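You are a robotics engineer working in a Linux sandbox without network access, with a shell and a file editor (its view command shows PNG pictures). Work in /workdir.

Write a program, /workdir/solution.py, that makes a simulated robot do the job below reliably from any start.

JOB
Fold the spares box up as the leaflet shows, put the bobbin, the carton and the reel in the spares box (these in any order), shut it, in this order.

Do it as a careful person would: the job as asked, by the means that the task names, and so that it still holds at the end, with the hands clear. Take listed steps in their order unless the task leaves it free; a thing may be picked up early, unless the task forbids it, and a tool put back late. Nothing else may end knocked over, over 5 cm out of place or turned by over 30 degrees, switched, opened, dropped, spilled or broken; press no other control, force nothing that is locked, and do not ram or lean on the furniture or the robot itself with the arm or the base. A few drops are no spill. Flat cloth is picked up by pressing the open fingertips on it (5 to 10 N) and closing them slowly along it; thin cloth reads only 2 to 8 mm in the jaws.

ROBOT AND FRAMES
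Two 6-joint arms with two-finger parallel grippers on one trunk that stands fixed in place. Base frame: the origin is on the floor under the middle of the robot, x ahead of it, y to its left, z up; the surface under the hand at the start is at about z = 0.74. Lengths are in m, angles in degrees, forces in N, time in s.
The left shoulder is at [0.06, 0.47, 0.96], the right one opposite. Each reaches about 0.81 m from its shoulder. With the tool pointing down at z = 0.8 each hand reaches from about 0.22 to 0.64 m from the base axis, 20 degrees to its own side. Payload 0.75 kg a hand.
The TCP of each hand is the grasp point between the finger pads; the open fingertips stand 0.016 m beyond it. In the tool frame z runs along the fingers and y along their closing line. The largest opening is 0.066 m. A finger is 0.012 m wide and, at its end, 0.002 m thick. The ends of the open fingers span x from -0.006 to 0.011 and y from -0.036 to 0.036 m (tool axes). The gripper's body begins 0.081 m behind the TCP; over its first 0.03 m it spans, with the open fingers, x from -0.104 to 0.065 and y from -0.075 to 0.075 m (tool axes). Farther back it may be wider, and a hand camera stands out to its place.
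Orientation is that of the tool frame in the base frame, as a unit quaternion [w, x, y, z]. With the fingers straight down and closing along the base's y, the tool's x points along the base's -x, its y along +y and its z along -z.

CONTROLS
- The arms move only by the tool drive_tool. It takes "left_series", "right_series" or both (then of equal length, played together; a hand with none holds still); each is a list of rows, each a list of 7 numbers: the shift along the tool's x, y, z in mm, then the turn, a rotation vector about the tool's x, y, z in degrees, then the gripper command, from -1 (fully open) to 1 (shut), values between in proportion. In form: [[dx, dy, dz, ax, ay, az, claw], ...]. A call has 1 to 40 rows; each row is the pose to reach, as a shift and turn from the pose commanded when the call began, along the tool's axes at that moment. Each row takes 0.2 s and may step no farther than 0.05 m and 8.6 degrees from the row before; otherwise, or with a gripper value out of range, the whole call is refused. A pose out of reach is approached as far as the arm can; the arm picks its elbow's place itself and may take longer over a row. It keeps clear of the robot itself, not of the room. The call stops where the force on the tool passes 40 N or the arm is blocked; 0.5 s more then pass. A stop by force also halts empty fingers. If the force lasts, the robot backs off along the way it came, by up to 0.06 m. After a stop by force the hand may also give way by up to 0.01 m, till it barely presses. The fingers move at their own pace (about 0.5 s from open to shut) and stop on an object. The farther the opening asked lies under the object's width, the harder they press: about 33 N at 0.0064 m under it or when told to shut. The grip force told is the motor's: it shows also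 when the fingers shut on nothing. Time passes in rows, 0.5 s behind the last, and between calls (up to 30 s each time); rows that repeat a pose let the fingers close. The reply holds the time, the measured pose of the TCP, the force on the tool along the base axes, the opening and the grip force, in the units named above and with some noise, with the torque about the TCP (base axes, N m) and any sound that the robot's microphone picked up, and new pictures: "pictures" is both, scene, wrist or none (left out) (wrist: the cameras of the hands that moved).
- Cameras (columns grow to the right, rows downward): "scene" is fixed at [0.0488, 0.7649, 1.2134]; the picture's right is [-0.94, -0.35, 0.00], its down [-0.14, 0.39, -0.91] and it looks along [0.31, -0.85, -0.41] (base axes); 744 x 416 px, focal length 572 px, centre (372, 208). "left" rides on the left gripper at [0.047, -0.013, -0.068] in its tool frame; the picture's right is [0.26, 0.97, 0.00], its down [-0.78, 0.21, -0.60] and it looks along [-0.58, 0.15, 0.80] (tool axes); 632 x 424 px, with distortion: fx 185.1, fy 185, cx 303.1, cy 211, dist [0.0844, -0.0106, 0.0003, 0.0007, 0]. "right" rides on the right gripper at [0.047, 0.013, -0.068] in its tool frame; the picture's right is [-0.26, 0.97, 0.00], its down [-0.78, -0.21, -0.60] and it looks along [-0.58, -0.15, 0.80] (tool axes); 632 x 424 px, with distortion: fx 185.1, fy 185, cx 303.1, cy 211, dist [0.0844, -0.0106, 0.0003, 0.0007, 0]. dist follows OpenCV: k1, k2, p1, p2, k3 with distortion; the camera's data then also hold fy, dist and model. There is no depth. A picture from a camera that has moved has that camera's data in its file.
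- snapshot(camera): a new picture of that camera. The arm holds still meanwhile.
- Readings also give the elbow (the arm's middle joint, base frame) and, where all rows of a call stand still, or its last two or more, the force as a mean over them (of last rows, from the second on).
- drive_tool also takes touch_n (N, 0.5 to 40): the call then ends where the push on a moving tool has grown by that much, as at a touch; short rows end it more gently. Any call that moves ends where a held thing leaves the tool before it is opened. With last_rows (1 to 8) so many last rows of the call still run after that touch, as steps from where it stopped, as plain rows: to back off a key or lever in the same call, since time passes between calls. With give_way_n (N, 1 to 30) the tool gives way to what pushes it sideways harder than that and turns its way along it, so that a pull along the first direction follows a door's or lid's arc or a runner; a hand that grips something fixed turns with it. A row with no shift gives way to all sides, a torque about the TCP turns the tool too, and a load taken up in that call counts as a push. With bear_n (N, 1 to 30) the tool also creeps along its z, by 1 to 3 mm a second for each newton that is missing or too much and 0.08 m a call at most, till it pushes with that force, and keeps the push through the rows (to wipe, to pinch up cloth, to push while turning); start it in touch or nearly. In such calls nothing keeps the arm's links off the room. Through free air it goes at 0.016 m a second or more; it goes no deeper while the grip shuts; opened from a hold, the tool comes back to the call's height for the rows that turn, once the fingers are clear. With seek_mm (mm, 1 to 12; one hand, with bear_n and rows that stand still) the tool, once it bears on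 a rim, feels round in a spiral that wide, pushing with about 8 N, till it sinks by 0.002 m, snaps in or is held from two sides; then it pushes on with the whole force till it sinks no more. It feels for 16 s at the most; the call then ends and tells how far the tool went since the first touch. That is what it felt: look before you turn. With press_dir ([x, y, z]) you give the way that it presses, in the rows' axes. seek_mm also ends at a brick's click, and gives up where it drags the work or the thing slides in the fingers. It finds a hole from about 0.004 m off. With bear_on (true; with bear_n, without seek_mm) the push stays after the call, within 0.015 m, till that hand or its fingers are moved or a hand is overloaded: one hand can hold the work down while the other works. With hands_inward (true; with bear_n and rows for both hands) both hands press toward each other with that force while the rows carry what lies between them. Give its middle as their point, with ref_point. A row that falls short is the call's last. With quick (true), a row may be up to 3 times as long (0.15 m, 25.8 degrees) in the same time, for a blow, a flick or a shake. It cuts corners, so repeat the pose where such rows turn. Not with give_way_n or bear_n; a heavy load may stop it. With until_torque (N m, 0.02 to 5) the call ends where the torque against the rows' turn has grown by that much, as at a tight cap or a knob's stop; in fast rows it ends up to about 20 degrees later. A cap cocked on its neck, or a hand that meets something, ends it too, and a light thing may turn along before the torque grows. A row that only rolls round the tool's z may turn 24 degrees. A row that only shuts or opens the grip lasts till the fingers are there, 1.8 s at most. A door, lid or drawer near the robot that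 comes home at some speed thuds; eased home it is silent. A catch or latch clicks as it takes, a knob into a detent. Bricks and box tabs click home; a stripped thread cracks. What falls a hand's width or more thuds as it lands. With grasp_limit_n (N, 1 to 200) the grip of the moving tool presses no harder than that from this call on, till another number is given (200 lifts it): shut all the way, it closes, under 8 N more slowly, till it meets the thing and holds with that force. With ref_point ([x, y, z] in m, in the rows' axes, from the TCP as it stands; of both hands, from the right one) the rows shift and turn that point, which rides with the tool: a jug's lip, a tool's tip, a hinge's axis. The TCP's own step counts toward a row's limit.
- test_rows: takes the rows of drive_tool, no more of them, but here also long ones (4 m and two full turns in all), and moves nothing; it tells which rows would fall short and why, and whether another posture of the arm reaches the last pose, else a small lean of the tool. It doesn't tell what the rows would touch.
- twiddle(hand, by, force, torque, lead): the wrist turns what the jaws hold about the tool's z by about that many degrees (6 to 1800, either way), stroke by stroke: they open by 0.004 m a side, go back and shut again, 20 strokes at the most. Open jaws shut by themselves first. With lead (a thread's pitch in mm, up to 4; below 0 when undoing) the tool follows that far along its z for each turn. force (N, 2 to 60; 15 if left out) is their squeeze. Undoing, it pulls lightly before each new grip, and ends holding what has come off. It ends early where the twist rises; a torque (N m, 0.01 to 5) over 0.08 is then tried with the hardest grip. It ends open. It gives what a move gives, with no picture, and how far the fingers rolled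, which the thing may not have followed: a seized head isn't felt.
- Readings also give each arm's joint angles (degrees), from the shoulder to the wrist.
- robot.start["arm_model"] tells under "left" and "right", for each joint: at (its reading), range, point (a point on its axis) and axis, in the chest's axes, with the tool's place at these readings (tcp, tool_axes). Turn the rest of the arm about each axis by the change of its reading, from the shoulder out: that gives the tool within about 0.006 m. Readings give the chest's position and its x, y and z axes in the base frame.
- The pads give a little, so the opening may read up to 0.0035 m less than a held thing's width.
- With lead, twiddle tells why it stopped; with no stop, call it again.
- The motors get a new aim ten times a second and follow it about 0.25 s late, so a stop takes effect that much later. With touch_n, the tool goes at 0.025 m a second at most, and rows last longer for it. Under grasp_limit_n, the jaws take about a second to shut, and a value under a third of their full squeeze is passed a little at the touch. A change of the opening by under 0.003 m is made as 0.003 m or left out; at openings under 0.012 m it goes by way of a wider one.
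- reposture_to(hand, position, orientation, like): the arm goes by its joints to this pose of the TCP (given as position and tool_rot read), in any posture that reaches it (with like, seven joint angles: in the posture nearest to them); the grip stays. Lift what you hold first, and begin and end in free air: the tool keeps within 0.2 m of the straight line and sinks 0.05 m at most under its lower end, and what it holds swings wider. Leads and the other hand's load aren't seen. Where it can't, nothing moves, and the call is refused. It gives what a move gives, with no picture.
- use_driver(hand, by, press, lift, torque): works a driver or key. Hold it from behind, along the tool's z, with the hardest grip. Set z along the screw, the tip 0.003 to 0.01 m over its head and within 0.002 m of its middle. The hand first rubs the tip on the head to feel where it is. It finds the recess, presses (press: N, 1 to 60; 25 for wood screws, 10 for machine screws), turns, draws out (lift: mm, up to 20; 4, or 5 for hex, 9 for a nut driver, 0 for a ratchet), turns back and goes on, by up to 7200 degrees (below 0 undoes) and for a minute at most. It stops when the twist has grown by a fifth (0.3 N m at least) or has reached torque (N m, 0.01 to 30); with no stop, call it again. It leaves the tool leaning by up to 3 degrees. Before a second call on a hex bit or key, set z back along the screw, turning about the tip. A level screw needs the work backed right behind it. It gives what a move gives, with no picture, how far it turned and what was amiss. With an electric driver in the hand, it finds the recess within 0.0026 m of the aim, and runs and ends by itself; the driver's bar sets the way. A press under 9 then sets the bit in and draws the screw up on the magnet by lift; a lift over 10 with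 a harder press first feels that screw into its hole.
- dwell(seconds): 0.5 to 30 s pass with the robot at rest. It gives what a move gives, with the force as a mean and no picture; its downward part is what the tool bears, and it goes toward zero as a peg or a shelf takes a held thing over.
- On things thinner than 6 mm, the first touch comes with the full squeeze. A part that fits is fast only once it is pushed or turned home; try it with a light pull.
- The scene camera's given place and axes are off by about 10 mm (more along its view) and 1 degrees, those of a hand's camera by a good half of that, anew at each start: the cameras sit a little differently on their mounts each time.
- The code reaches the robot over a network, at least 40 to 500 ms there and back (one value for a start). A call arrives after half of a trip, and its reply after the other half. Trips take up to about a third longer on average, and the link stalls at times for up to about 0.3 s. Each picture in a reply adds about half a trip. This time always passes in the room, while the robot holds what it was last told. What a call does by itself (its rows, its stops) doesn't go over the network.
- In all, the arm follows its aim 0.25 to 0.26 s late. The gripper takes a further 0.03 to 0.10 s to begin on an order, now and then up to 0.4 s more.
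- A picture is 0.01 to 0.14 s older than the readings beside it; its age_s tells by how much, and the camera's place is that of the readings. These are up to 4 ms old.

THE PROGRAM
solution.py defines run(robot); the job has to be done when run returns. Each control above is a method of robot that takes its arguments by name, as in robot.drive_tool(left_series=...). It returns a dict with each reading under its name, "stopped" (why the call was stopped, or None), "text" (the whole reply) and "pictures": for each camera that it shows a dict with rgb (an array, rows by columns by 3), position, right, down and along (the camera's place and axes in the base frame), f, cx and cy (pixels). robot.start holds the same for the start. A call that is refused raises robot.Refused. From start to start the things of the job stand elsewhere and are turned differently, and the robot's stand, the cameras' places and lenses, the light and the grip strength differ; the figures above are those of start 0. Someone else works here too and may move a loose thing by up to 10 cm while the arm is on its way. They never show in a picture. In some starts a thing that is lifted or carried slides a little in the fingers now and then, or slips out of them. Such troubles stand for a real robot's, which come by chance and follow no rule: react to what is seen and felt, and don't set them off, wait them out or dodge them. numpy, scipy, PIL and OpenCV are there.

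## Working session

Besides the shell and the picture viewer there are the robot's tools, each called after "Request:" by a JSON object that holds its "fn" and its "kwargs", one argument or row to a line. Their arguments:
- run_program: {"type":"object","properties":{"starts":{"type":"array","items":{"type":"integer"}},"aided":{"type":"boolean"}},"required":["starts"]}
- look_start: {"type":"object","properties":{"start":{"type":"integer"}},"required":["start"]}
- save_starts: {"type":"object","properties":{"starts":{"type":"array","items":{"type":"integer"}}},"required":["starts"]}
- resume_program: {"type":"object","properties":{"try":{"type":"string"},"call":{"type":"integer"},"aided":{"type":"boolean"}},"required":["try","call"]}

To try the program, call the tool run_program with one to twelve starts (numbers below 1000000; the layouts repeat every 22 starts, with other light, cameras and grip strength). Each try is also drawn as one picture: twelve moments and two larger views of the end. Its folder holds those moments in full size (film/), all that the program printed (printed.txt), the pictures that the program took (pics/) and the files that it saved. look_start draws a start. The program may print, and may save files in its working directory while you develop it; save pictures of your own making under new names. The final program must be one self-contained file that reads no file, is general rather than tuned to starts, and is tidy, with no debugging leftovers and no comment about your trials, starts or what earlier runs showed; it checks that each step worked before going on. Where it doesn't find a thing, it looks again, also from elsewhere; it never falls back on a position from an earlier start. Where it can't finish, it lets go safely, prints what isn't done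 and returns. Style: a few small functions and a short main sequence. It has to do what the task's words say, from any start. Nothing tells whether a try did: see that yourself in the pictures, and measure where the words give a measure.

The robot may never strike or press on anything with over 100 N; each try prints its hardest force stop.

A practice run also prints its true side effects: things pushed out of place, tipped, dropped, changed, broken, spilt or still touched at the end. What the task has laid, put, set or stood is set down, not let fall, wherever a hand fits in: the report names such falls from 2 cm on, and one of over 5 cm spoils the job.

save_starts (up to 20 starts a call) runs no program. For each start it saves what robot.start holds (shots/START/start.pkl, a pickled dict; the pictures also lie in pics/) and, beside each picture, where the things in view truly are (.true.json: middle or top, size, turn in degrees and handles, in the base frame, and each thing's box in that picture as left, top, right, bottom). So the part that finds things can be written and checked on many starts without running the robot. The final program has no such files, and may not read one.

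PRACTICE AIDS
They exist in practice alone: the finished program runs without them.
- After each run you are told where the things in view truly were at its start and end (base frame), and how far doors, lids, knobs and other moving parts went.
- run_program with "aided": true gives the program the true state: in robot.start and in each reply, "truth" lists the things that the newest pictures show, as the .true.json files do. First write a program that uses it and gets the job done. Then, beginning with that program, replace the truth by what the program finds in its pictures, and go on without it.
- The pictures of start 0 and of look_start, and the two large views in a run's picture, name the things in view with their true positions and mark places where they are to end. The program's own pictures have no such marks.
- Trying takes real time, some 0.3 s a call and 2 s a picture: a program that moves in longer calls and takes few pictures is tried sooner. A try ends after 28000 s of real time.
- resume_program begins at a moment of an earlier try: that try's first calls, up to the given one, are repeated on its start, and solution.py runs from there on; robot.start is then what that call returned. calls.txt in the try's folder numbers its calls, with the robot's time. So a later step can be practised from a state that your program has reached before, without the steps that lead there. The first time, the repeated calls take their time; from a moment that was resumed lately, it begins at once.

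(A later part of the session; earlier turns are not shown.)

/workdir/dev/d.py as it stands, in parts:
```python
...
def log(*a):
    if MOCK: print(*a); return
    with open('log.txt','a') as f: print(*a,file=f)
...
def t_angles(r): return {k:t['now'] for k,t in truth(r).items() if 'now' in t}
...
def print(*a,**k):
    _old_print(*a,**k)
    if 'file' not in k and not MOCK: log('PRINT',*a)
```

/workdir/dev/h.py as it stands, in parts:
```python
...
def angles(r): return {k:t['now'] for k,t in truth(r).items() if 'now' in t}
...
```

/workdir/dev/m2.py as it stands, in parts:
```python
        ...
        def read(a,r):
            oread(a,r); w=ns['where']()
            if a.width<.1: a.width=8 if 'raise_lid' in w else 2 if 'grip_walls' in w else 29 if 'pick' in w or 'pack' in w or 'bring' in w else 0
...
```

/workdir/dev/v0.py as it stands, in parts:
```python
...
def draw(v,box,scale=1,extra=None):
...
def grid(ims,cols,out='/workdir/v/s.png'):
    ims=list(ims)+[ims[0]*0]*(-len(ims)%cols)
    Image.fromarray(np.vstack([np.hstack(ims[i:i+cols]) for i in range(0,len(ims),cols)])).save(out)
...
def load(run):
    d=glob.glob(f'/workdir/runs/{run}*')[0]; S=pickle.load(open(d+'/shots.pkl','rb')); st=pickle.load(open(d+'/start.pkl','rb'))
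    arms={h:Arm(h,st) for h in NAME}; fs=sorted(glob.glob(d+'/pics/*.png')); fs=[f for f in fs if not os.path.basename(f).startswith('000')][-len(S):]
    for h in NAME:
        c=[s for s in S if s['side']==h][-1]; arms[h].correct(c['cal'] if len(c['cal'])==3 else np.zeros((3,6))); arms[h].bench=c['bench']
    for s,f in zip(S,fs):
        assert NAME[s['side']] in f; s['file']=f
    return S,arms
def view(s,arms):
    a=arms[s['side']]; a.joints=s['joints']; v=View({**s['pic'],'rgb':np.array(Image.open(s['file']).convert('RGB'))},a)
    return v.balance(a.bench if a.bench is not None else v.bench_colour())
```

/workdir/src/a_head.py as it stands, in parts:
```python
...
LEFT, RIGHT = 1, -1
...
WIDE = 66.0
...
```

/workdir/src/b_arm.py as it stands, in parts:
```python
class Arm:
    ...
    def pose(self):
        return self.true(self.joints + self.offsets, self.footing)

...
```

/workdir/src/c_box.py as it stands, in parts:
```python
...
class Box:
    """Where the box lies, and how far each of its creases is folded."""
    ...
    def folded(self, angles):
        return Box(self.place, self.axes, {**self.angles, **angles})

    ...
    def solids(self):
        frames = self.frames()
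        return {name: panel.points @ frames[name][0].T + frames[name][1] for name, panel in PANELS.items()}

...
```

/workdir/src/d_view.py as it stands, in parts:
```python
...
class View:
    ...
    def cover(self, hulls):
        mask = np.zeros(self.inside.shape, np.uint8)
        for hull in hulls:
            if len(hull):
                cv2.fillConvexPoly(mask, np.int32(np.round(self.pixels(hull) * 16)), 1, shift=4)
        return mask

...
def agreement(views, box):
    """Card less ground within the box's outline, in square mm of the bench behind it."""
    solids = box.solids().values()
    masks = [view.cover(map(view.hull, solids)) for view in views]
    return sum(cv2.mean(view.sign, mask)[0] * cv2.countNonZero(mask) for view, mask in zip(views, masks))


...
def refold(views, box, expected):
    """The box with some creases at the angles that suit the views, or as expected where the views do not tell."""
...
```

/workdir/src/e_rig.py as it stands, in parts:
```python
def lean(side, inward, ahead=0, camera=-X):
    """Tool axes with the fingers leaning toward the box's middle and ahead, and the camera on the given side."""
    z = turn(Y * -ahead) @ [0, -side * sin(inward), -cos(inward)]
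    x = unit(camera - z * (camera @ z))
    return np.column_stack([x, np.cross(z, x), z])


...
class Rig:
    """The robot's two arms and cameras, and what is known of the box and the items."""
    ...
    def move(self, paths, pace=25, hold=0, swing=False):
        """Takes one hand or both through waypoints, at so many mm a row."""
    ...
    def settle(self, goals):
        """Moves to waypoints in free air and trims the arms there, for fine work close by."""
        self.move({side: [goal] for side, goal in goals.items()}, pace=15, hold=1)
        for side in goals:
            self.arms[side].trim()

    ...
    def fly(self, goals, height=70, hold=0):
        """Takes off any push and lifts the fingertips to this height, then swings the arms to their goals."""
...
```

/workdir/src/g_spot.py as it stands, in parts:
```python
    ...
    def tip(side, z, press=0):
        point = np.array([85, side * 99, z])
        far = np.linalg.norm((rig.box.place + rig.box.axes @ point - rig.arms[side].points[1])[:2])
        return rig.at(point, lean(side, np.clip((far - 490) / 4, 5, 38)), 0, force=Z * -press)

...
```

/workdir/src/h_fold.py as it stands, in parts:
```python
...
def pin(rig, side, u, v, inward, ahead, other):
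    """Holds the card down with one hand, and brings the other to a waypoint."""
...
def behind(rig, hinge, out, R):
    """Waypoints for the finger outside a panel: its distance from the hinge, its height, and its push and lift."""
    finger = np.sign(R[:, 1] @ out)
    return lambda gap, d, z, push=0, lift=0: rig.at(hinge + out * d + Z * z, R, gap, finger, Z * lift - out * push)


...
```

Request:
{"fn": "run_program", "kwargs": {
  "starts": [0,5,9,12],
  "aided": true
}}

```text
start 0: the program ran to its end; ended at 596 s after 373 calls; force stops 1, the hardest at 40 N; side effects: none; picture: runs/041_start0/film.png
truly, at the start (base frame, m): spares box middle [0.295, 0.066, 0.741], turned -120.0 degrees; bobbin middle [0.475, 0.286, 0.749], turned 149.0 degrees; spares box inside top [0.297, 0.065, 0.743], turned -120.0 degrees; carton middle [0.437, 0.208, 0.748], turned -83.0 degrees; reel middle [0.265, -0.218, 0.749], turned 119.0 degrees; spares box right lid wing middle [0.404, -0.099, 0.741], turned to 0.0 degrees (shut 90.0, open 0.0); spares box right back ear middle [0.323, -0.064, 0.741], turned to 0.0 degrees (shut 90.0, open 0.0); spares box lid middle [0.446, -0.02, 0.741], turned to -0.0 degrees (shut 90.0, open 0.0); spares box lid flap middle [0.515, -0.06, 0.741], turned to 0.0 degrees (shut 90.0, open 0.0); spares box back wall middle [0.373, 0.022, 0.741], turned to -0.0 degrees (shut 90.0, open 0.0); spares box left side middle [0.345, 0.152, 0.741], turned to -0.0 degrees (shut 90.0, open 0.0); spares box left front ear middle [0.265, 0.197, 0.741], turned to -0.0 degrees (shut 90.0, open 0.0); spares box right side middle [0.246, -0.02, 0.741], turned to -0.0 degrees (shut 90.0, open 0.0); spares box left lid wing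 middle [0.492, 0.055, 0.741], turned to 0.0 degrees (shut 90.0, open 0.0); spares box left back ear middle [0.421, 0.108, 0.741], turned to 0.0 degrees (shut 90.0, open 0.0); spares box front wall middle [0.218, 0.11, 0.741], turned to -0.0 degrees (shut 90.0, open 0.0)
truly, at the end (base frame, m): bobbin middle [0.475, 0.286, 0.749], turned 149.0 degrees; spares box inside top [0.364, 0.025, 0.743], turned -91.0 degrees; carton middle [0.356, 0.212, 0.748], turned -82.0 degrees; reel middle [0.265, -0.218, 0.749], turned 119.0 degrees; spares box right side middle [0.361, -0.051, 0.764], turned to 89.6 degrees (shut 90.0, open 0.0); spares box right lid wing middle [0.366, -0.044, 0.767], turned to 99.7 degrees (shut 90.0, open 0.0); spares box left side middle [0.364, 0.102, 0.764], turned to 90.2 degrees (shut 90.0, open 0.0); spares box left lid wing middle [0.368, 0.094, 0.767], turned to 99.7 degrees (shut 90.0, open 0.0); spares box lid middle [0.369, 0.025, 0.783], turned to 94.2 degrees (shut 90.0, open 0.0); spares box back wall middle [0.43, 0.024, 0.764], turned to 88.9 degrees (shut 90.0, open 0.0); spares box wall top middle [0.299, 0.026, 0.787], turned to 81.4 degrees (shut 90.0, open 0.0); spares box inner wall middle [0.303, 0.026, 0.765], turned to 97.6 degrees (shut 90.0, open 0.0); spares box lid flap middle [0.307, 0.026, 0.762], turned to 85.8 degrees (shut 90.0, open 0.0); spares box front wall middle [0.296, 0.027, 0.764], turned to 89.4 degrees (shut 90.0, open 0.0); box leaflet middle [0.726, -0.006, 0.873], turned -92.0 degrees
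truly, parts that move: spares box right lid wing turns from 90 (shut) to 0 (open) degrees: 0 at the start, 0 to 172 on the way, 99.7 at the end; spares box right back ear turns from 90 (shut) to 0 (open) degrees: 0 at the start, -5.9 to 152.9 on the way, 89.5 at the end; spares box lid turns from 90 (shut) to 0 (open) degrees: -0 at the start, -0.4 to 94.2 on the way, 94.2 at the end; spares box lid flap turns from 90 (shut) to 0 (open) degrees: 0 at the start, 0 to 128 on the way, 85.8 at the end; spares box back wall turns from 90 (shut) to 0 (open) degrees: -0 at the start, -2.6 to 90.6 on the way, 88.9 at the end; spares box left side turns from 90 (shut) to 0 (open) degrees: -0 at the start, -0.1 to 135.7 on the way, 90.2 at the end; spares box left front ear turns from 90 (shut) to 0 (open) degrees: -0 at the start, -2.6 to 154.1 on the way, 89.6 at the end; spares box right side turns from 90 (shut) to 0 (open) degrees: -0 at the start, -0.1 to 137.3 on the way, 89.6 at the end
Went wrong: fold_side 1: stopped in row 3 (left hand): the force on the tool passed its limit at 40 N (the readings are from after the stop); the commanded pose is now the measured one
Went wrong: fold_flap: the flap stands at 7 degrees

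start 5: the program ran to its end; ended at 821 s after 478 calls; force stops 0; side effects: none; picture: runs/041_start5/film.png
truly, at the start (base frame, m): spares box middle [0.301, 0.076, 0.741], turned -110.0 degrees; bobbin middle [0.317, 0.292, 0.749], turned -86.0 degrees; spares box inside top [0.302, 0.075, 0.743], turned -110.0 degrees; carton middle [0.511, 0.257, 0.748], turned -52.0 degrees; reel middle [0.408, -0.142, 0.749], turned -59.0 degrees; spares box right back ear middle [0.351, -0.047, 0.741], turned to 0.0 degrees (shut 90.0, open 0.0); spares box right lid wing middle [0.437, -0.067, 0.741], turned to 0.0 degrees (shut 90.0, open 0.0); spares box right side middle [0.267, -0.018, 0.741], turned to -0.0 degrees (shut 90.0, open 0.0); spares box back wall middle [0.385, 0.046, 0.741], turned to -0.0 degrees (shut 90.0, open 0.0); spares box lid middle [0.464, 0.018, 0.741], turned to -0.0 degrees (shut 90.0, open 0.0); spares box right front ear middle [0.181, 0.013, 0.741], turned to -0.0 degrees (shut 90.0, open 0.0); spares box lid flap middle [0.539, -0.009, 0.741], turned to 0.0 degrees (shut 90.0, open 0.0); spares box left back ear middle [0.418, 0.139, 0.741], turned to 0.0 degrees (shut 90.0, open 0.0); spares box left lid wing middle [0.496, 0.1, 0.741], turned to 0.0 degrees (shut 90.0, open 0.0); spares box front wall middle [0.217, 0.106, 0.741], turned to -0.0 degrees (shut 90.0, open 0.0); spares box left side middle [0.334, 0.169, 0.741], turned to -0.0 degrees (shut 90.0, open 0.0)
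truly, at the end (base frame, m): spares box middle [0.37, 0.025, 0.741], turned -90.0 degrees; bobbin middle [0.317, 0.292, 0.749], turned -86.0 degrees; spares box inside top [0.371, 0.025, 0.743], turned -90.0 degrees; carton middle [0.511, 0.257, 0.748], turned -52.0 degrees; reel middle [0.408, -0.142, 0.749], turned -59.0 degrees; spares box right side middle [0.37, -0.051, 0.764], turned to 89.8 degrees (shut 90.0, open 0.0); spares box left side middle [0.369, 0.102, 0.764], turned to 89.8 degrees (shut 90.0, open 0.0); spares box right lid wing middle [0.375, -0.044, 0.767], turned to 99.7 degrees (shut 90.0, open 0.0); spares box left lid wing middle [0.374, 0.094, 0.767], turned to 99.8 degrees (shut 90.0, open 0.0); spares box lid middle [0.377, 0.025, 0.783], turned to 95.6 degrees (shut 90.0, open 0.0); spares box wall top middle [0.306, 0.025, 0.787], turned to 82.0 degrees (shut 90.0, open 0.0); spares box back wall middle [0.437, 0.025, 0.764], turned to 87.5 degrees (shut 90.0, open 0.0); spares box inner wall middle [0.31, 0.025, 0.765], turned to 97.0 degrees (shut 90.0, open 0.0); spares box lid flap middle [0.314, 0.025, 0.762], turned to 84.0 degrees (shut 90.0, open 0.0); spares box front wall middle [0.303, 0.025, 0.764], turned to 89.4 degrees (shut 90.0, open 0.0); box leaflet middle [0.728, 0.053, 0.873], turned -87.0 degrees
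truly, parts that move: spares box right back ear turns from 90 (shut) to 0 (open) degrees: 0 at the start, -4.8 to 153.9 on the way, 89.4 at the end; spares box right lid wing turns from 90 (shut) to 0 (open) degrees: 0 at the start, 0 to 172 on the way, 99.7 at the end; spares box right side turns from 90 (shut) to 0 (open) degrees: -0 at the start, -0 to 136.8 on the way, 89.8 at the end; spares box back wall turns from 90 (shut) to 0 (open) degrees: -0 at the start, -2.7 to 91.4 on the way, 87.5 at the end; spares box lid turns from 90 (shut) to 0 (open) degrees: -0 at the start, -8.1 to 95.7 on the way, 95.6 at the end; spares box right front ear turns from 90 (shut) to 0 (open) degrees: -0 at the start, -4.9 to 155.2 on the way, 89.6 at the end; spares box lid flap turns from 90 (shut) to 0 (open) degrees: 0 at the start, 0 to 125.9 on the way, 84 at the end; spares box left back ear turns from 90 (shut) to 0 (open) degrees: 0 at the start, -6.6 to 151.2 on the way, 89.4 at the end
Went wrong: fold_flap: the flap stands at 2 degrees
Went wrong: raise_lid: the back wall stands at 39 degrees
Went wrong: shut: the flap stands at 32 degrees

start 9: the program ran to its end; ended at 426 s after 273 calls; force stops 0; side effects: none; picture: runs/041_start9/film.png
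truly, at the start (base frame, m): spares box middle [0.32, -0.061, 0.741], turned -105.0 degrees; bobbin middle [0.414, 0.096, 0.749], turned -72.0 degrees; spares box inside top [0.322, -0.062, 0.743], turned -105.0 degrees; carton middle [0.553, 0.052, 0.748], turned -173.0 degrees; reel middle [0.284, -0.242, 0.749], turned 171.0 degrees; spares box left side middle [0.346, 0.034, 0.741], turned to -0.0 degrees (shut 90.0, open 0.0); spares box right back ear middle [0.38, -0.18, 0.741], turned to 0.0 degrees (shut 90.0, open 0.0); spares box left front ear middle [0.257, 0.058, 0.741], turned to -0.0 degrees (shut 90.0, open 0.0); spares box left back ear middle [0.432, 0.011, 0.741], turned to 0.0 degrees (shut 90.0, open 0.0); spares box right side middle [0.294, -0.157, 0.741], turned to -0.0 degrees (shut 90.0, open 0.0); spares box right lid wing middle [0.467, -0.193, 0.741], turned to 0.0 degrees (shut 90.0, open 0.0); spares box back wall middle [0.406, -0.085, 0.741], turned to -0.0 degrees (shut 90.0, open 0.0); spares box front wall middle [0.234, -0.038, 0.741], turned to -0.0 degrees (shut 90.0, open 0.0); spares box wall top middle [0.209, -0.031, 0.741], turned to -0.0 degrees (shut 90.0, open 0.0); spares box lid middle [0.487, -0.107, 0.741], turned to -0.0 degrees (shut 90.0, open 0.0); spares box right front ear middle [0.206, -0.133, 0.741], turned to -0.0 degrees (shut 90.0, open 0.0)
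truly, at the end (base frame, m): spares box middle [0.254, -0.038, 0.742], turned -95.0 degrees; bobbin middle [0.414, 0.096, 0.749], turned -72.0 degrees; spares box inside top [0.255, -0.038, 0.743], turned -95.0 degrees; carton middle [0.553, 0.052, 0.748], turned -173.0 degrees; reel middle [0.284, -0.242, 0.749], turned 171.0 degrees; spares box right side middle [0.247, -0.117, 0.764], turned to 82.5 degrees (shut 90.0, open 0.0); spares box left side middle [0.26, 0.042, 0.764], turned to 80.5 degrees (shut 90.0, open 0.0); spares box right back ear middle [0.312, -0.097, 0.767], turned to 90.6 degrees (shut 90.0, open 0.0); spares box left back ear middle [0.321, 0.012, 0.768], turned to 91.4 degrees (shut 90.0, open 0.0); spares box right front ear middle [0.183, -0.083, 0.768], turned to 83.2 degrees (shut 90.0, open 0.0); spares box left front ear middle [0.192, 0.02, 0.768], turned to 83.8 degrees (shut 90.0, open 0.0); spares box back wall middle [0.342, -0.046, 0.742], turned to -0.1 degrees (shut 90.0, open 0.0); spares box left lid wing middle [0.437, 0.035, 0.742], turned to 0.4 degrees (shut 90.0, open 0.0); spares box right lid wing middle [0.421, -0.141, 0.742], turned to 0.5 degrees (shut 90.0, open 0.0); spares box front wall middle [0.165, -0.03, 0.742], turned to 0.4 degrees (shut 90.0, open 0.0); spares box lid middle [0.426, -0.053, 0.742], turned to 0.0 degrees (shut 90.0, open 0.0)
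truly, parts that move: spares box left side turns from 90 (shut) to 0 (open) degrees: -0 at the start, -0 to 135.2 on the way, 80.5 at the end; spares box right back ear turns from 90 (shut) to 0 (open) degrees: 0 at the start, -7.8 to 152.7 on the way, 90.6 at the end; spares box left front ear turns from 90 (shut) to 0 (open) degrees: -0 at the start, -1.8 to 154.2 on the way, 83.8 at the end; spares box left back ear turns from 90 (shut) to 0 (open) degrees: 0 at the start, -1.8 to 154.1 on the way, 91.4 at the end; spares box right side turns from 90 (shut) to 0 (open) degrees: -0 at the start, -0 to 138.2 on the way, 82.5 at the end; spares box right lid wing turns from 90 (shut) to 0 (open) degrees: 0 at the start, 0 to 0.5 on the way, 0.5 at the end; spares box back wall turns from 90 (shut) to 0 (open) degrees: -0 at the start, -1.4 to 0.1 on the way, -0.1 at the end; spares box front wall turns from 90 (shut) to 0 (open) degrees: -0 at the start, -0 to 0.5 on the way, 0.4 at the end
Went wrong: fold_flap: the flap stands at 2 degrees
Went wrong: fold_flap: the flap stands at 2 degrees
Went wrong: fold_flap: the flap stands at 1 degrees
Went wrong: fold_flap: the flap stands at 1 degrees
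Not done: fold_flap: the flap stands at 1 degrees

start 12: the program ran to its end; ended at 685 s after 411 calls; force stops 1, the hardest at 40 N; side effects: none; picture: runs/041_start12/film.png
truly, at the start (base frame, m): spares box middle [0.367, 0.123, 0.741], turned -84.0 degrees; bobbin middle [0.352, 0.305, 0.749], turned 37.0 degrees; spares box inside top [0.368, 0.123, 0.743], turned -84.0 degrees; carton middle [0.421, 0.305, 0.748], turned -142.0 degrees; reel middle [0.425, -0.117, 0.749], turned -97.0 degrees; spares box right front ear middle [0.285, 0.015, 0.741], turned to -0.0 degrees (shut 90.0, open 0.0); spares box right side middle [0.376, 0.024, 0.741], turned to -0.0 degrees (shut 90.0, open 0.0); spares box front wall middle [0.278, 0.114, 0.741], turned to -0.0 degrees (shut 90.0, open 0.0); spares box wall top middle [0.252, 0.111, 0.741], turned to -0.0 degrees (shut 90.0, open 0.0); spares box inner wall middle [0.227, 0.109, 0.741], turned to -0.0 degrees (shut 90.0, open 0.0); spares box right back ear middle [0.465, 0.033, 0.741], turned to 0.0 degrees (shut 90.0, open 0.0); spares box left side middle [0.357, 0.221, 0.741], turned to -0.0 degrees (shut 90.0, open 0.0); spares box left back ear middle [0.445, 0.23, 0.741], turned to 0.0 degrees (shut 90.0, open 0.0); spares box back wall middle [0.455, 0.132, 0.741], turned to -0.0 degrees (shut 90.0, open 0.0); spares box left front ear middle [0.265, 0.212, 0.741], turned to -0.0 degrees (shut 90.0, open 0.0); spares box left lid wing middle [0.533, 0.228, 0.741], turned to 0.0 degrees (shut 90.0, open 0.0)
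truly, at the end (base frame, m): spares box middle [0.279, -0.049, 0.741], turned -71.0 degrees; bobbin middle [0.352, 0.305, 0.749], turned 37.0 degrees; spares box inside top [0.28, -0.048, 0.743], turned -71.0 degrees; carton middle [0.421, 0.305, 0.748], turned -142.0 degrees; reel middle [0.359, -0.151, 0.749], turned -91.0 degrees; spares box right lid wing middle [0.409, -0.077, 0.838], turned to 98.9 degrees (shut 90.0, open 0.0); spares box left lid wing middle [0.364, 0.054, 0.838], turned to 99.9 degrees (shut 90.0, open 0.0); spares box lid flap middle [0.415, -0.001, 0.896], turned to 69.2 degrees (shut 90.0, open 0.0); spares box lid middle [0.399, -0.007, 0.828], turned to 16.1 degrees (shut 90.0, open 0.0); spares box left back ear middle [0.321, 0.02, 0.764], turned to 91.0 degrees (shut 90.0, open 0.0); spares box right back ear middle [0.355, -0.077, 0.764], turned to 91.9 degrees (shut 90.0, open 0.0); spares box left side middle [0.254, 0.024, 0.764], turned to 89.6 degrees (shut 90.0, open 0.0); spares box right side middle [0.304, -0.121, 0.764], turned to 89.0 degrees (shut 90.0, open 0.0); spares box back wall middle [0.357, -0.021, 0.758], turned to 45.6 degrees (shut 90.0, open 0.0); spares box wall top middle [0.219, -0.069, 0.787], turned to 82.3 degrees (shut 90.0, open 0.0); spares box front wall middle [0.216, -0.071, 0.764], turned to 89.4 degrees (shut 90.0, open 0.0)
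truly, parts that move: spares box right front ear turns from 90 (shut) to 0 (open) degrees: -0 at the start, -2 to 154 on the way, 89.6 at the end; spares box right side turns from 90 (shut) to 0 (open) degrees: -0 at the start, -0.1 to 135.3 on the way, 89 at the end; spares box front wall turns from 90 (shut) to 0 (open) degrees: -0 at the start, -0.1 to 90.8 on the way, 89.4 at the end; spares box wall top turns from 90 (shut) to 0 (open) degrees: -0 at the start, -0 to 98 on the way, 82.3 at the end; spares box inner wall turns from 90 (shut) to 0 (open) degrees: -0 at the start, -0 to 106.8 on the way, 96.7 at the end; spares box right back ear turns from 90 (shut) to 0 (open) degrees: 0 at the start, -2 to 155.2 on the way, 91.9 at the end; spares box left side turns from 90 (shut) to 0 (open) degrees: -0 at the start, -0.1 to 137.7 on the way, 89.6 at the end; spares box left back ear turns from 90 (shut) to 0 (open) degrees: 0 at the start, -6.7 to 153.8 on the way, 91 at the end
Went wrong: fold_side 1: stopped in row 3 (left hand): the force on the tool passed its limit at 40 N (the readings are from after the stop); the commanded pose is now the measured one
Went wrong: shut: the back wall stands at 59 degrees
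Went wrong: shut: a pose is out of the right arm's reach
Not done: shut: a pose is out of the right arm's reach
```

```bash
cd /workdir && for k in 0 5 9 12; do echo "== $k"; grep -E "^== fold_(side|flap|wing)|lift_edge|see.*(S|W|flap):|PRINT" runs/041_start$k/log.txt | grep -vE "fly<|settle<" | awk '/^==/{printf "\n%s %s: ",$2,$3; next} /see/{s=$0; sub(/.*\] /,"",s); printf "(%s) ",s; next} /PRINT/{printf "!! "; next} {s=$0; sub(/.*w[0-9]+\.[0-9] ?/,"",s); gsub(/ +$/,"",s); if(s!="") printf "%s ",substr(s,1,24)}' | cut -c1-330 | head -8; echo; done
```

```text
== 0

fold_side 1: (LS:-2/0) (LS:-3/0) LS=4 (LS:1/4)  stopped in row 3 (left  !! (LS:3/6) LS=13 (LS:10/13) LS=18 (LS:15/18) LS=64 (LS:80/80) 
fold_side -1: (RS:-1/0) (RS:-1/0) RS=6 (RS:5/6) RS=10 RS=19 (RS:18/19) RS=69 (RS:83/82) 
fold_flap (resume: (flap:100/0) box[0 4 0] flap=4 !! (flap:101/4) box[0 4 -1] flap=52 
fold_wing 1: (LW:-2/0) LW=3 (LW:0/3) LW=20 (LW:19/20) LW=60 (LW:100/100) 
fold_wing -1: (RW:-0/0) RW=4 (RW:3/4) RW=20 (RW:19/20) RW=70 (RW:100/100) (FW:25/20) (WT:103/81 IW:99/98 FW:96/89) (WT:103/81 BW:30/30) (WT:96/81 lid:17/17 BW:47/48) (lid:91/94 BW:89/89 WT:96/81) 

== 5

fold_side 1: (LS:-1/0) (LS:-1/0) (LS:-1/0) (LS:0/1) LS=7 (LS:5/7) LS=19 (LS:18/19) LS=65 (LS:82/82) 
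fold_side -1: (RS:-1/0) (RS:-1/0) (RS:-2/0) RS=8 (RS:6/8) (RS:7/9) RS=18 (RS:16/18) RS=63 (RS:82/81) 
fold_flap (resume: (flap:35/0) box[-4 -2 1] !! (flap:33/1) box[-4 -3 1] flap=42 
fold_wing 1: (LW:-0/0) (LW:-0/0) (LW:-0/0) LW=7 (LW:6/7) (LW:5/7) LW=21 (LW:21/21) LW=60 (LW:99/100) 
fold_wing -1: (RW:-1/0) (RW:-1/0) (RW:-1/0) RW=9 (RW:8/9) (RW:7/9) RW=63 RW=27 (RW:27/27) RW=62 (RW:100/100) (FW:25/20) (WT:83/81 IW:96/98 FW:89/89) (BW:39/44) !! (lid:18/17 BW:48/48) (lid:99/95 BW:89/87) !! (flap:32/85) (lid:91/96 BW:88/88) 

== 9

fold_side 1: (LS:1/0) (LS:1/0) (LS:2/1) (LS:3/2) box[3 -1 0] LS=10 box[3 -1 0] (LS:11/10) LS=54 LS=23 (LS:24/23) LS=60 (LS:80/80) 
fold_side -1: (RS:-0/0) (RS:-1/0) (RS:-0/0) RS=8 (RS:7/8) (RS:8/9) RS=16 (RS:15/16) RS=66 (RS:84/82) 
fold_flap (resume: (flap:41/0) box[-4 -2 1] !! (flap:43/0) box[-5 -1 1] !! (flap:35/0) !! (flap:46/0) box[-5 -2 1] !! !! 

== 12

fold_side 1: (LS:-2/0) (LS:-1/1) LS=15 (LS:13/15)  stopped in row 3 (left  !! (LS:13/15) (LS:14/16) LS=63 (LS:81/82) 
fold_side -1: (RS:1/0) box[3 -1 0] box[3 -1 0] box[3 -1 0] box[3 -1 0] (RS:0/0) (RS:2/2) RS=8 RS=18 (RS:18/18) box[4 0 0] RS=62 (RS:80/80) 
fold_flap (resume: (flap:0/0) box[2 -3 1] box[2 -3 1] box[1 -4 1] box[1 -4 1] (flap:0/1) box[2 -4 1] box[2 -4 1] box[2 -4 1] flap=43 box[2 -4 1] flap=20 (flap:22/20) box[1 -3 0] flap=61 
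fold_wing 1: (LW:-1/0) box[2 -3 0] box[2 -3 0] box[2 -3 0] box[2 -3 0] (LW:-1/1) box[2 -3 1] box[2 -3 1] box[2 -3 1] LW=13 box[2 -3 1] (LW:12/13) LW=56 LW=28 (LW:26/28) box[2 -3 1] LW=63 (LW:100/100) 
fold_wing -1: (RW:-0/0) (RW:-1/0) (RW:-1/0) RW=4 (RW:3/4) RW=7 (RW:6/7) RW=23 (RW:22/23) RW=62 (RW:100/101) (RS:81/90 FW:27/21) (WT:102/83 IW:98/96 FW:96/89) (WT:104/82 lid:19/17 BW:46/48) (lid:58/16 flap:19/69 BW:59/47 WT:104/82) !! (flap:19/69 lid:60/16 BW:61/46 WT:104/82) !! !! 
```

```bash
cd /workdir && grep -B6 -A3 "stopped in row 3" runs/041_start0/log.txt | cut -c1-140 | head -12; echo; sed -n '/== raise_lid/,$p' runs/041_start12/log.txt | cut -c1-190 | head -60
```

```text
48 t62 lift_edge<fold_side l:e[-1 0 0]F[3 -6 -3]w65.5  
49 t62 fly<lift_edge l:e[-1 1 -1]F[-1 1 -5]w65.5  
50 t64 fly<lift_edge l:e[1 0 1]F[5 -3 -4]w65.5  
  see [207] d[0 0 0] err[ 0.5  0.4 -0. ] LS:1/4
53 t66 settle<lift_edge l:e[0 3 -2]F[-3 2 2]w65.5  
54 t68 lift_edge<fold_side l:e[3 -3 1]F[-3 6 12]w65.3  
55 t69 lift_edge<fold_side l:e[3 -2 1]F[0 -2 0]w65.5  stopped in row 3 (left hand): the force on the tool passed its limit at 40 N (the read
PRINT Went wrong: fold_side 1: stopped in row 3 (left hand): the force on the tool passed its limit at 40 N (the readings are from after the
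56 t71 let_go l:e[-1 2 0]F[4 -3 -4]w65.5  
57 t73 let_go r:e[0 -2 -1]F[3 6 -4]w0.0  
58 t74 fly<park l:e[-1 3 0]F[0 0 -4]w65.5 r:e[1 -2 -1]F[0 -1 -5]w0.0  

== raise_lid (resume at 374) spot 363 27 0
375 t608 fly<raise_lid l:e[3 3 -1]F[-6 2 3]w0.0 r:e[-1 -1 -2]F[5 5 -3]w36.3  
  see [187] d[0 0 0] err[-1.9  0.3  0.3] WT:102/83
378 t612 raise_lid l:e[1 1 -1]F[-5 2 3]w0.0 r:e[1 3 2]F[-5 -5 6]w8.4 box[3 1 0]  
379 t613 raise_lid l:e[0 4 -3]F[-6 5 2]w0.0 box[4 1 0]  
380 t619 raise_lid l:e[8 6 3]F[10 -3 1]w0.0 box[1 5 2] tilt1 lid=33 BW=91 
381 t630 wait<raise_lid box[0 5 3]  
382 t634 raise_lid l:e[-1 4 -7]F[9 -3 -4]w0.0 box[1 5 2] lid=17 
383 t636 raise_lid r:e[0 0 -2]F[4 6 -5]w25.5 box[1 5 2]  
384 t639 fly<park l:e[-1 4 -3]F[6 -4 -3]w66.0 r:e[0 0 2]F[-7 -4 1]w66.0 box[1 5 2] BW=48 
  see [331] d[-2 5 2] err[-2.5  0.  -0.3] WT:104/82 lid:19/17 BW:46/48
== shut (resume at 386) spot 362 32 2
387 t643 fly<shut l:e[1 2 -1]F[-9 1 2]w0.0 r:e[2 1 1]F[-2 -6 1]w0.0 box[2 0 0]  
  see [219] d[-2 1 1] err[-4.   0.8  0.4] WT:104/82
390 t646 shut l:e[3 2 3]F[-3 2 -1]w0.0 r:e[4 -3 -9]F[-2 -3 8]w0.0 box[-10 -21 -5]  
391 t648 shut l:e[-1 4 -9]F[9 -5 -3]w0.0 box[-11 -21 -5] BW=62 
392 t649 shut l:e[-1 3 -7]F[8 -5 -3]w0.0 box[-35 -26 3] BW=59 
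393 t651 shut l:e[0 5 -6]F[7 -5 -4]w0.0 box[-54 -39 8]  
394 t652 shut l:e[0 4 -5]F[5 -4 -3]w0.0 box[-66 -48 11]  
395 t653 shut l:e[0 5 -5]F[6 -5 -3]w0.0 r:e[1 -11 -22]F[-2 -4 -1]w0.0 box[-72 -53 13]  
396 t654 shut l:e[0 4 -4]F[5 -4 -3]w0.0 r:e[1 -9 -19]F[-4 -7 1]w0.0 box[-81 -70 21] tilt2 BW=49 
397 t655 shut l:e[-3 2 -1]F[0 0 2]w0.0 r:e[0 -12 -25]F[4 8 -4]w0.0 box[-83 -76 21]  
398 t656 shut l:e[-4 4 -8]F[1 -1 3]w0.0 r:e[0 -13 -25]F[5 7 -3]w0.0 box[-83 -76 21]  
399 t657 shut l:e[-5 6 -10]F[1 1 4]w0.0 r:e[0 -13 -26]F[2 7 -2]w0.0 box[-83 -76 21]  
400 t660 shut r:e[0 1 2]F[-5 -6 0]w0.0 box[-83 -76 21] flap=93 
401 t662 shut l:e[-5 5 -9]F[2 1 5]w0.0 r:e[0 -7 -13]F[0 2 3]w0.0 box[-85 -79 22] BW=44 flap=98 
402 t668 wait<shut box[-85 -80 22]  
403 t670 shut l:e[0 3 -2]F[1 -1 -3]w0.0 box[-83 -80 20] flap=69 
404 t672 shut r:e[3 -1 -5]F[0 0 -4]w0.0 box[-83 -80 20]  
405 t678 wait<shut box[-83 -80 19]  
406 t680 fly<park l:e[0 4 -2]F[5 -3 -3]w66.0 r:e[-2 0 -3]F[5 5 -3]w66.0 box[-81 -86 17] BW=47 
  see [8, 59] d[0 -52 23] err[81.3 33.7  6.2] lid:58/16 flap:19/69 BW:59/47 WT:104/82
PRINT Went wrong: shut: the back wall stands at 59 degrees
409 t684 fly<park l:e[1 5 -2]F[3 -6 -2]w66.0 r:e[1 0 1]F[-8 0 0]w66.0 box[-81 -34 -7]  
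  see [45, 69] d[-21 -14 -7] err[59.8 20.1 -0.4] flap:19/69 lid:60/16 BW:61/46 WT:104/82
PRINT Went wrong: shut: a pose is out of the right arm's reach
PRINT Not done: shut: a pose is out of the right arm's reach
```

```bash
cd /workdir && sed -n '/== fold_side 1/,/== fold_ears/p' runs/041_start5/log.txt | grep -E "lift_edge<|settle|see" | cut -c1-100 | head -42; ls runs/041_start9/pics | sed -n '38,70p' | tr '\n' ' '
```

```text
  see [170] d[-1 1 0] err[-0.4  0.9 -0.2] 
  see [181] d[1 0 0] err[ 0.1  1.2 -0.2] LS:-1/0
35 t54 settle<lift_edge l:e[-1 0 -1]F[1 0 3]w65.8  
36 t55 lift_edge<fold_side l:e[-1 2 -1]F[-4 5 14]w66.1  
37 t56 lift_edge<fold_side l:e[0 -1 -1]F[-7 13 6]w66.1  
38 t58 lift_edge<fold_side l:e[0 -11 4]F[0 1 -4]w65.8  
39 t59 lift_edge<fold_side l:e[0 1 -3]F[3 -4 -4]w65.8  
  see [177] d[1 0 0] err[ 0.9  1.2 -0.3] LS:-1/0
44 t64 settle<lift_edge l:e[-1 1 -3]F[1 -1 2]w65.8  
45 t65 lift_edge<fold_side l:e[0 2 -1]F[-5 7 9]w65.8  
46 t66 lift_edge<fold_side l:e[0 -1 0]F[-5 13 4]w66.1  
47 t68 lift_edge<fold_side l:e[1 -11 5]F[0 0 -3]w65.8  
48 t69 lift_edge<fold_side l:e[1 0 -2]F[4 -6 -4]w65.8  
  see [207] d[-1 0 0] err[-0.3  1.  -0.2] LS:-1/0
53 t75 settle<lift_edge l:e[1 2 -2]F[-1 0 2]w65.8  
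54 t76 lift_edge<fold_side l:e[0 -1 0]F[-4 5 11]w65.3  
55 t78 lift_edge<fold_side l:e[0 -2 0]F[-3 16 10]w66.1  
56 t80 lift_edge<fold_side l:e[-4 -10 6]F[-1 1 -5]w65.8  
57 t81 lift_edge<fold_side l:e[-2 -1 -1]F[3 -4 -5]w65.8  
  see [179] d[0 0 0] err[-0.7  0.7 -0.3] LS:0/1
62 t87 settle<lift_edge l:e[1 1 -3]F[2 -1 2]w65.8  
63 t88 lift_edge<fold_side l:e[-2 1 -1]F[-4 4 8]w65.8  
64 t90 lift_edge<fold_side l:e[-2 0 -1]F[-5 13 5]w66.1  
65 t91 lift_edge<fold_side l:e[-1 -7 4]F[0 1 -4]w65.8 LS=7 
66 t92 lift_edge<fold_side l:e[0 2 -1]F[3 -5 -4]w65.8  
  see [174] d[1 1 0] err[ 0.1  1.7 -0.2] LS:5/7
71 t97 settle<lift_edge l:e[1 2 -1]F[1 0 2]w65.8  
72 t99 lift_edge<fold_side l:e[-1 2 0]F[-3 7 17]w66.1  
73 t100 lift_edge<fold_side l:e[-1 -4 0]F[-4 13 8]w66.1  
74 t102 lift_edge<fold_side l:e[-1 -14 6]F[1 -1 -4]w65.8 LS=19 
75 t103 lift_edge<fold_side l:e[-1 -1 -2]F[4 -4 -4]w65.8  
  see [157] d[0 -1 0] err[-0.4  0.5 -0.2] LS:18/19
81 t110 settle<lift_edge l:e[-1 4 -3]F[-4 2 3]w65.8  
82 t112 lift_edge<fold_side l:e[2 -3 0]F[0 5 -5]w66.1 LS=65 
  see [271] d[1 -1 0] err[ 0.5 -0.2 -0.1] LS:82/82
  see [196] d[-1 0 0] err[-0.5 -0.1 -0.1] 
  see [174] d[1 -1 0] err[ 0.2 -0.2 -0.3] RS:-1/0
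97 t145 settle<lift_edge r:e[-1 2 3]F[1 2 2]w65.8  
98 t147 lift_edge<fold_side r:e[-1 -1 -1]F[-3 -5 12]w65.8  
99 t148 lift_edge<fold_side r:e[-1 0 -1]F[-6 -15 7]w66.1  
100 t149 lift_edge<fold_side r:e[-2 8 5]F[1 -2 -4]w65.8  
101 t151 lift_edge<fold_side r:e[1 -2 -3]F[4 7 -2]w65.8  
032_right.png 034_left.json 034_left.png 035_right.json 035_right.png 039_left.json 039_left.png 040_right.json 040_right.png 050_left.json 050_left.png 051_right.json 051_right.png 061_left.json 061_left.png 062_right.json 062_right.png 072_left.json 072_left.png 073_right.json 073_right.png 082_left.json 082_left.png 083_right.json 083_right.png 093_left.json 093_left.png 094_right.json 094_right.png 105_left.json 105_left.png 106_right.json 106_right.png 
```

```bash
cd /workdir && cat > dev/a3.py <<'P'
import sys; sys.path.insert(0,'dev')
exec(open('dev/v0.py').read())
def shots(run,pred):
    S,arms=load(run); out=[]
    for i,s in enumerate(S):
        if 'expected' in s and pred(s): out.append(([view(t,arms) for t in S[i-s['nviews']+1:i+1]],s))
    return out
if __name__=='__main__':
    ims=[]
    for run in ('041_start9','041_start0'):
        vs,s=shots(run,lambda s:'flap' in s['expected'])[0]
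        for v in vs:
            im=draw(v,Box(**s['after'])); im[v.ground>0]=im[v.ground>0]*[.8,1,.8]; ims.append(im)
    grid(ims,2)
P
python3 dev/a3.py
```

```text
(no output)
```

View /workdir/v/s.png

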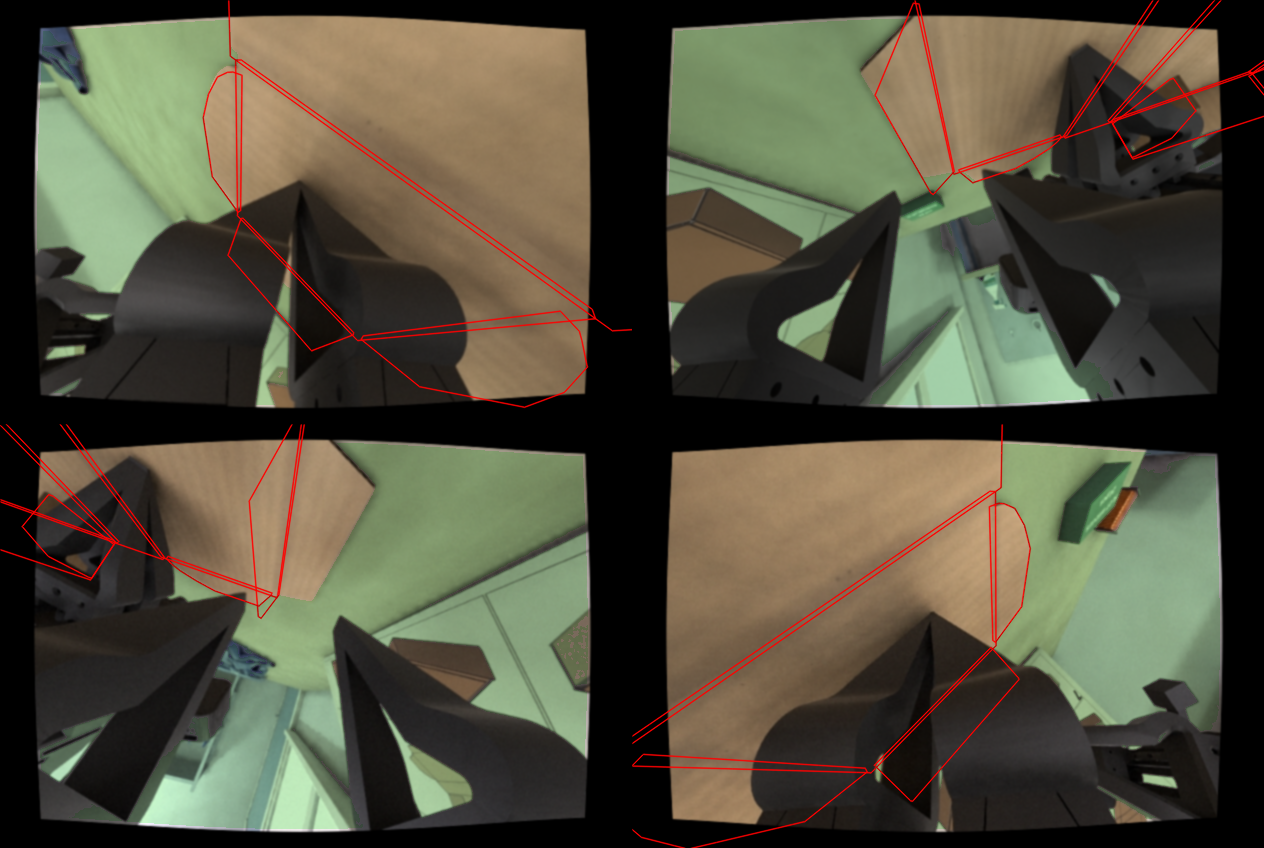

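```bash
cd /workdir && cat > dev/x2.py <<'P'
RESUME='041_start5'
def run(robot):
    rig=Rig(robot); side=LEFT; arm=rig.arms[side]; r=45; gap=WIDE
    leaning=lambda t:behind(rig,np.array([0,side*76.3,0]),side*Y,lean(side,t))
    pin(rig,-side,0,25,28,0,leaning(12)(WIDE,51,60))
    def state():
        p,R=arm.pose(); tip=rig.box.axes.T@(p+R@[0,np.sign(R[1,1])*side*33,16]-rig.box.place); F=rig.box.axes.T@rig.robot.r['left_force']
        return f"[{tip[0]:.0f} {tip[1]-121.3:.1f} {tip[2]:.1f}|{F[1]:.0f} {F[2]:.0f}|{t_angles(rig.robot.r).get('left side',-9):.1f}]"
    for tilt,push,press in ((12,10,6),(12,16,3),(12,22,3),(12,6,3),(42,10,3),(42,16,3),(28,13,3),(4,13,3)):
        finger=leaning(tilt); out=[]
        rig.fly({side:finger(gap,r+6,60)},height=55)
        rig.settle({side:finger(gap,r+6,10)})
        rig.move({side:[finger(gap,r+4.5,*p) for p in ((4,),(0,),(0,0,-5))]}); out.append(state())
        rig.move({side:[finger(gap,r,0,push,-press)]}); out.append(state())
        for z in (0,1.5,3,4.5,6,7.5):
            rig.move({side:[finger(gap,r,z,push,0)]}); out.append(state())
            if t_angles(rig.robot.r).get('left side',0)>5: break
        rig.move({side:[finger(gap,r+8,10)]})
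        log('##',tilt,push,*out)
P
./b dev/d.py dev/x2.py; grep "resume at" runs/041_start5/log.txt | head -4
cat > dev/a4.py <<'P'
exec(open('dev/a3.py').read().split("if __name__")[0])
for d in sorted(glob.glob('runs/04[01]_*')):
    S,arms=load(d[5:]); F=[];C=[]
    for s in S[12::5]:
        v=view(s,arms); b=Box(**s.get('after',s['box'])); cov=cv2.erode(v.cover(map(v.hull,b.solids().values())),np.ones((9,9)))>0
        rb=v.log[...,0]-v.log[...,2]; L=v.colour.mean(2)
        if s['gap']<1: m=np.zeros_like(cov); m[300:390,150:250]=1; m[300:390,370:440]=1; F.append(np.c_[rb[m],L[m],v.tint[m],(v.colour[...,0]-v.colour[...,2])[m]])
        m=cov.copy(); m[170:]=0; m&=v.inside; C.append(np.c_[rb[m],L[m],v.tint[m],(v.colour[...,0]-v.colour[...,2])[m]])
    F=np.vstack(F); C=np.vstack(C); F=F[F[:,1]<-.5]; C=C[C[:,0]>np.median(C[:,0])-.25]; D=C[C[:,1]<np.percentile(C[:,1],10)]
    print(d[5:].ljust(12),'finger rb',np.percentile(F[:,0],[50,95]),'L',np.percentile(F[:,1],[50,95]),'tint',np.percentile(F[:,2],[50,95]),'| dark card rb',np.percentile(D[:,0],[5,50]),'L',np.percentile(D[:,1],[5,50]),'bench rb %.2f'%(arms[1].bench[0]-arms[1].bench[2]))
P
python3 dev/a4.py
```

```text
== survey (resume at 0) spot 330 0 0
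== slide_out (resume at 18) spot 292 77 -20
== fold_side 1 (resume at 27) spot 308 30 -2
== fold_side -1 (resume at 89) spot 308 29 -2
040_start0   finger rb [0.02 0.08] L [-1.26 -0.92] tint [-0.2  -0.12] | dark card rb [0.2  0.41] L [-1.59 -0.86] bench rb 0.16
040_start12  finger rb [0.08 0.14] L [-1.55 -1.31] tint [-0.11 -0.03] | dark card rb [0.19 0.42] L [-1.56 -0.78] bench rb 0.19
040_start20  finger rb [-0.09 -0.04] L [-1.37 -1.17] tint [-0.18 -0.12] | dark card rb [0.07 0.31] L [-1.45 -0.74] bench rb 0.08
040_start5   finger rb [0.08 0.17] L [-1.37 -0.87] tint [-0.14 -0.03] | dark card rb [0.28 0.45] L [-0.72 -0.45] bench rb 0.26
040_start7   finger rb [0.09 0.15] L [-1.54 -1.29] tint [-0.12 -0.04] | dark card rb [0.2  0.44] L [-1.35 -0.67] bench rb 0.19
040_start9   finger rb [0.03 0.08] L [-1.37 -1.01] tint [-0.15 -0.1 ] | dark card rb [0.17 0.38] L [-1.44 -0.73] bench rb 0.18
041_start0   finger rb [0.04 0.15] L [-1.23 -0.9 ] tint [-0.19 -0.02] | dark card rb [0.31 0.44] L [-1.3  -0.86] bench rb 0.16
041_start12  finger rb [0.12 0.23] L [-1.58 -1.32] tint [-0.06  0.1 ] | dark card rb [0.21 0.49] L [-1.71 -1.12] bench rb 0.19
041_start5   finger rb [0.08 0.21] L [-1.57 -0.94] tint [-0.15  0.01] | dark card rb [0.29 0.58] L [-1.57 -1.01] bench rb 0.26
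041_start9   finger rb [0.05 0.16] L [-1.41 -0.96] tint [-0.14  0.02] | dark card rb [0.22 0.48] L [-1.48 -0.84] bench rb 0.18
```

```bash
cd /workdir && cat > dev/a5.py <<'P'
exec(open('dev/a3.py').read().split("if __name__")[0])
for run in ('041_start9','041_start0'):
    vs,s=shots(run,lambda s:'flap' in s['expected'])[0]; b=Box(**s['box'])
    for v in vs: print([round(agreement([v],b.folded({'flap':a}))-agreement([v],b.folded({'flap':0}))) for a in range(0,131,10)], v.place-b.place)
    print(refold(vs,b,{'flap':12}).angles['flap'],s['after']['angles']['flap'])
P
python3 dev/a5.py
```

```text
[0, 919, 1652, 2564, 3236, 4224, 4430, 4555, 4742, 4933, 5208, 5374, 4759, 3659] [85.61  6.53 65.17]
[0, -335, -653, -1004, -1580, -2299, -3021, -3774, -4533, -5052, -5113, -4987, -4630, -4484] [ 238.18 -134.03  104.38]
50 40.960507133044544
[0, -253, -597, -1113, -1756, -2466, -3237, -4030, -4834, -5148, -5080, -4961, -4711, -4453] [255.39 108.34  98.34]
[0, 1440, 2944, 4450, 5993, 7351, 8630, 9625, 10391, 10921, 11044, 10479, 8659, 5290] [81.83 -8.85 64.13]
100 100.12484899445072
```

Request:
{"fn": "resume_program", "kwargs": {
  "try": "041_start5",
  "call": 27,
  "aided": true
}}

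```text
start 5: the program ran to its end; ended at 161 s after 99 calls; force stops 0; side effects: spares is still touched; picture: runs/042_start5/film.png
truly, at the start (base frame, m): spares box middle [0.301, 0.076, 0.741], turned -110.0 degrees; bobbin middle [0.317, 0.292, 0.749], turned -86.0 degrees; spares box inside top [0.302, 0.075, 0.743], turned -110.0 degrees; carton middle [0.511, 0.257, 0.748], turned -52.0 degrees; reel middle [0.408, -0.142, 0.749], turned -59.0 degrees; spares box right back ear middle [0.351, -0.047, 0.741], turned to 0.0 degrees (shut 90.0, open 0.0); spares box right lid wing middle [0.437, -0.067, 0.741], turned to 0.0 degrees (shut 90.0, open 0.0); spares box right side middle [0.267, -0.018, 0.741], turned to -0.0 degrees (shut 90.0, open 0.0); spares box back wall middle [0.385, 0.046, 0.741], turned to -0.0 degrees (shut 90.0, open 0.0); spares box lid middle [0.464, 0.018, 0.741], turned to -0.0 degrees (shut 90.0, open 0.0); spares box right front ear middle [0.181, 0.013, 0.741], turned to -0.0 degrees (shut 90.0, open 0.0); spares box lid flap middle [0.539, -0.009, 0.741], turned to 0.0 degrees (shut 90.0, open 0.0); spares box left back ear middle [0.418, 0.139, 0.741], turned to 0.0 degrees (shut 90.0, open 0.0); spares box left lid wing middle [0.496, 0.1, 0.741], turned to 0.0 degrees (shut 90.0, open 0.0); spares box front wall middle [0.217, 0.106, 0.741], turned to -0.0 degrees (shut 90.0, open 0.0); spares box left side middle [0.334, 0.169, 0.741], turned to -0.0 degrees (shut 90.0, open 0.0)
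truly, at the end (base frame, m): spares box middle [0.318, 0.027, 0.741], turned -93.0 degrees; bobbin middle [0.317, 0.292, 0.749], turned -86.0 degrees; spares box inside top [0.319, 0.026, 0.743], turned -93.0 degrees; carton middle [0.511, 0.257, 0.748], turned -52.0 degrees; reel middle [0.408, -0.142, 0.749], turned -59.0 degrees; spares box left side middle [0.323, 0.126, 0.742], turned to 0.1 degrees (shut 90.0, open 0.0); spares box right side middle [0.313, -0.073, 0.742], turned to 0.1 degrees (shut 90.0, open 0.0); spares box left front ear middle [0.231, 0.13, 0.742], turned to 0.0 degrees (shut 90.0, open 0.0); spares box front wall middle [0.229, 0.031, 0.742], turned to 0.0 degrees (shut 90.0, open 0.0); spares box back wall middle [0.407, 0.022, 0.741], turned to 0.1 degrees (shut 90.0, open 0.0); spares box left back ear middle [0.411, 0.121, 0.742], turned to 0.1 degrees (shut 90.0, open 0.0); spares box right back ear middle [0.401, -0.077, 0.742], turned to 0.1 degrees (shut 90.0, open 0.0); spares box right front ear middle [0.221, -0.068, 0.742], turned to 0.0 degrees (shut 90.0, open 0.0); spares box wall top middle [0.203, 0.032, 0.742], turned to -0.0 degrees (shut 90.0, open 0.0); spares box inner wall middle [0.177, 0.033, 0.742], turned to -0.0 degrees (shut 90.0, open 0.0); spares box lid middle [0.491, 0.018, 0.742], turned to -0.1 degrees (shut 90.0, open 0.0)
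truly, parts that move: spares box right back ear turns from 90 (shut) to 0 (open) degrees: 0 at the start, 0 to 0.1 on the way, 0.1 at the end; spares box right lid wing turns from 90 (shut) to 0 (open) degrees: 0 at the start, 0 to 0 on the way, 0 at the end; spares box right side turns from 90 (shut) to 0 (open) degrees: -0 at the start, -0 to 0.1 on the way, 0.1 at the end; spares box back wall turns from 90 (shut) to 0 (open) degrees: -0 at the start, -0 to 0.1 on the way, 0.1 at the end; spares box lid turns from 90 (shut) to 0 (open) degrees: -0 at the start, -0.1 to -0 on the way, -0.1 at the end; spares box right front ear turns from 90 (shut) to 0 (open) degrees: -0 at the start, -0 to -0 on the way, 0 at the end; spares box lid flap turns from 90 (shut) to 0 (open) degrees: 0 at the start, 0 to 0 on the way, -0 at the end; spares box left back ear turns from 90 (shut) to 0 (open) degrees: 0 at the start, 0 to 0.1 on the way, 0.1 at the end
```

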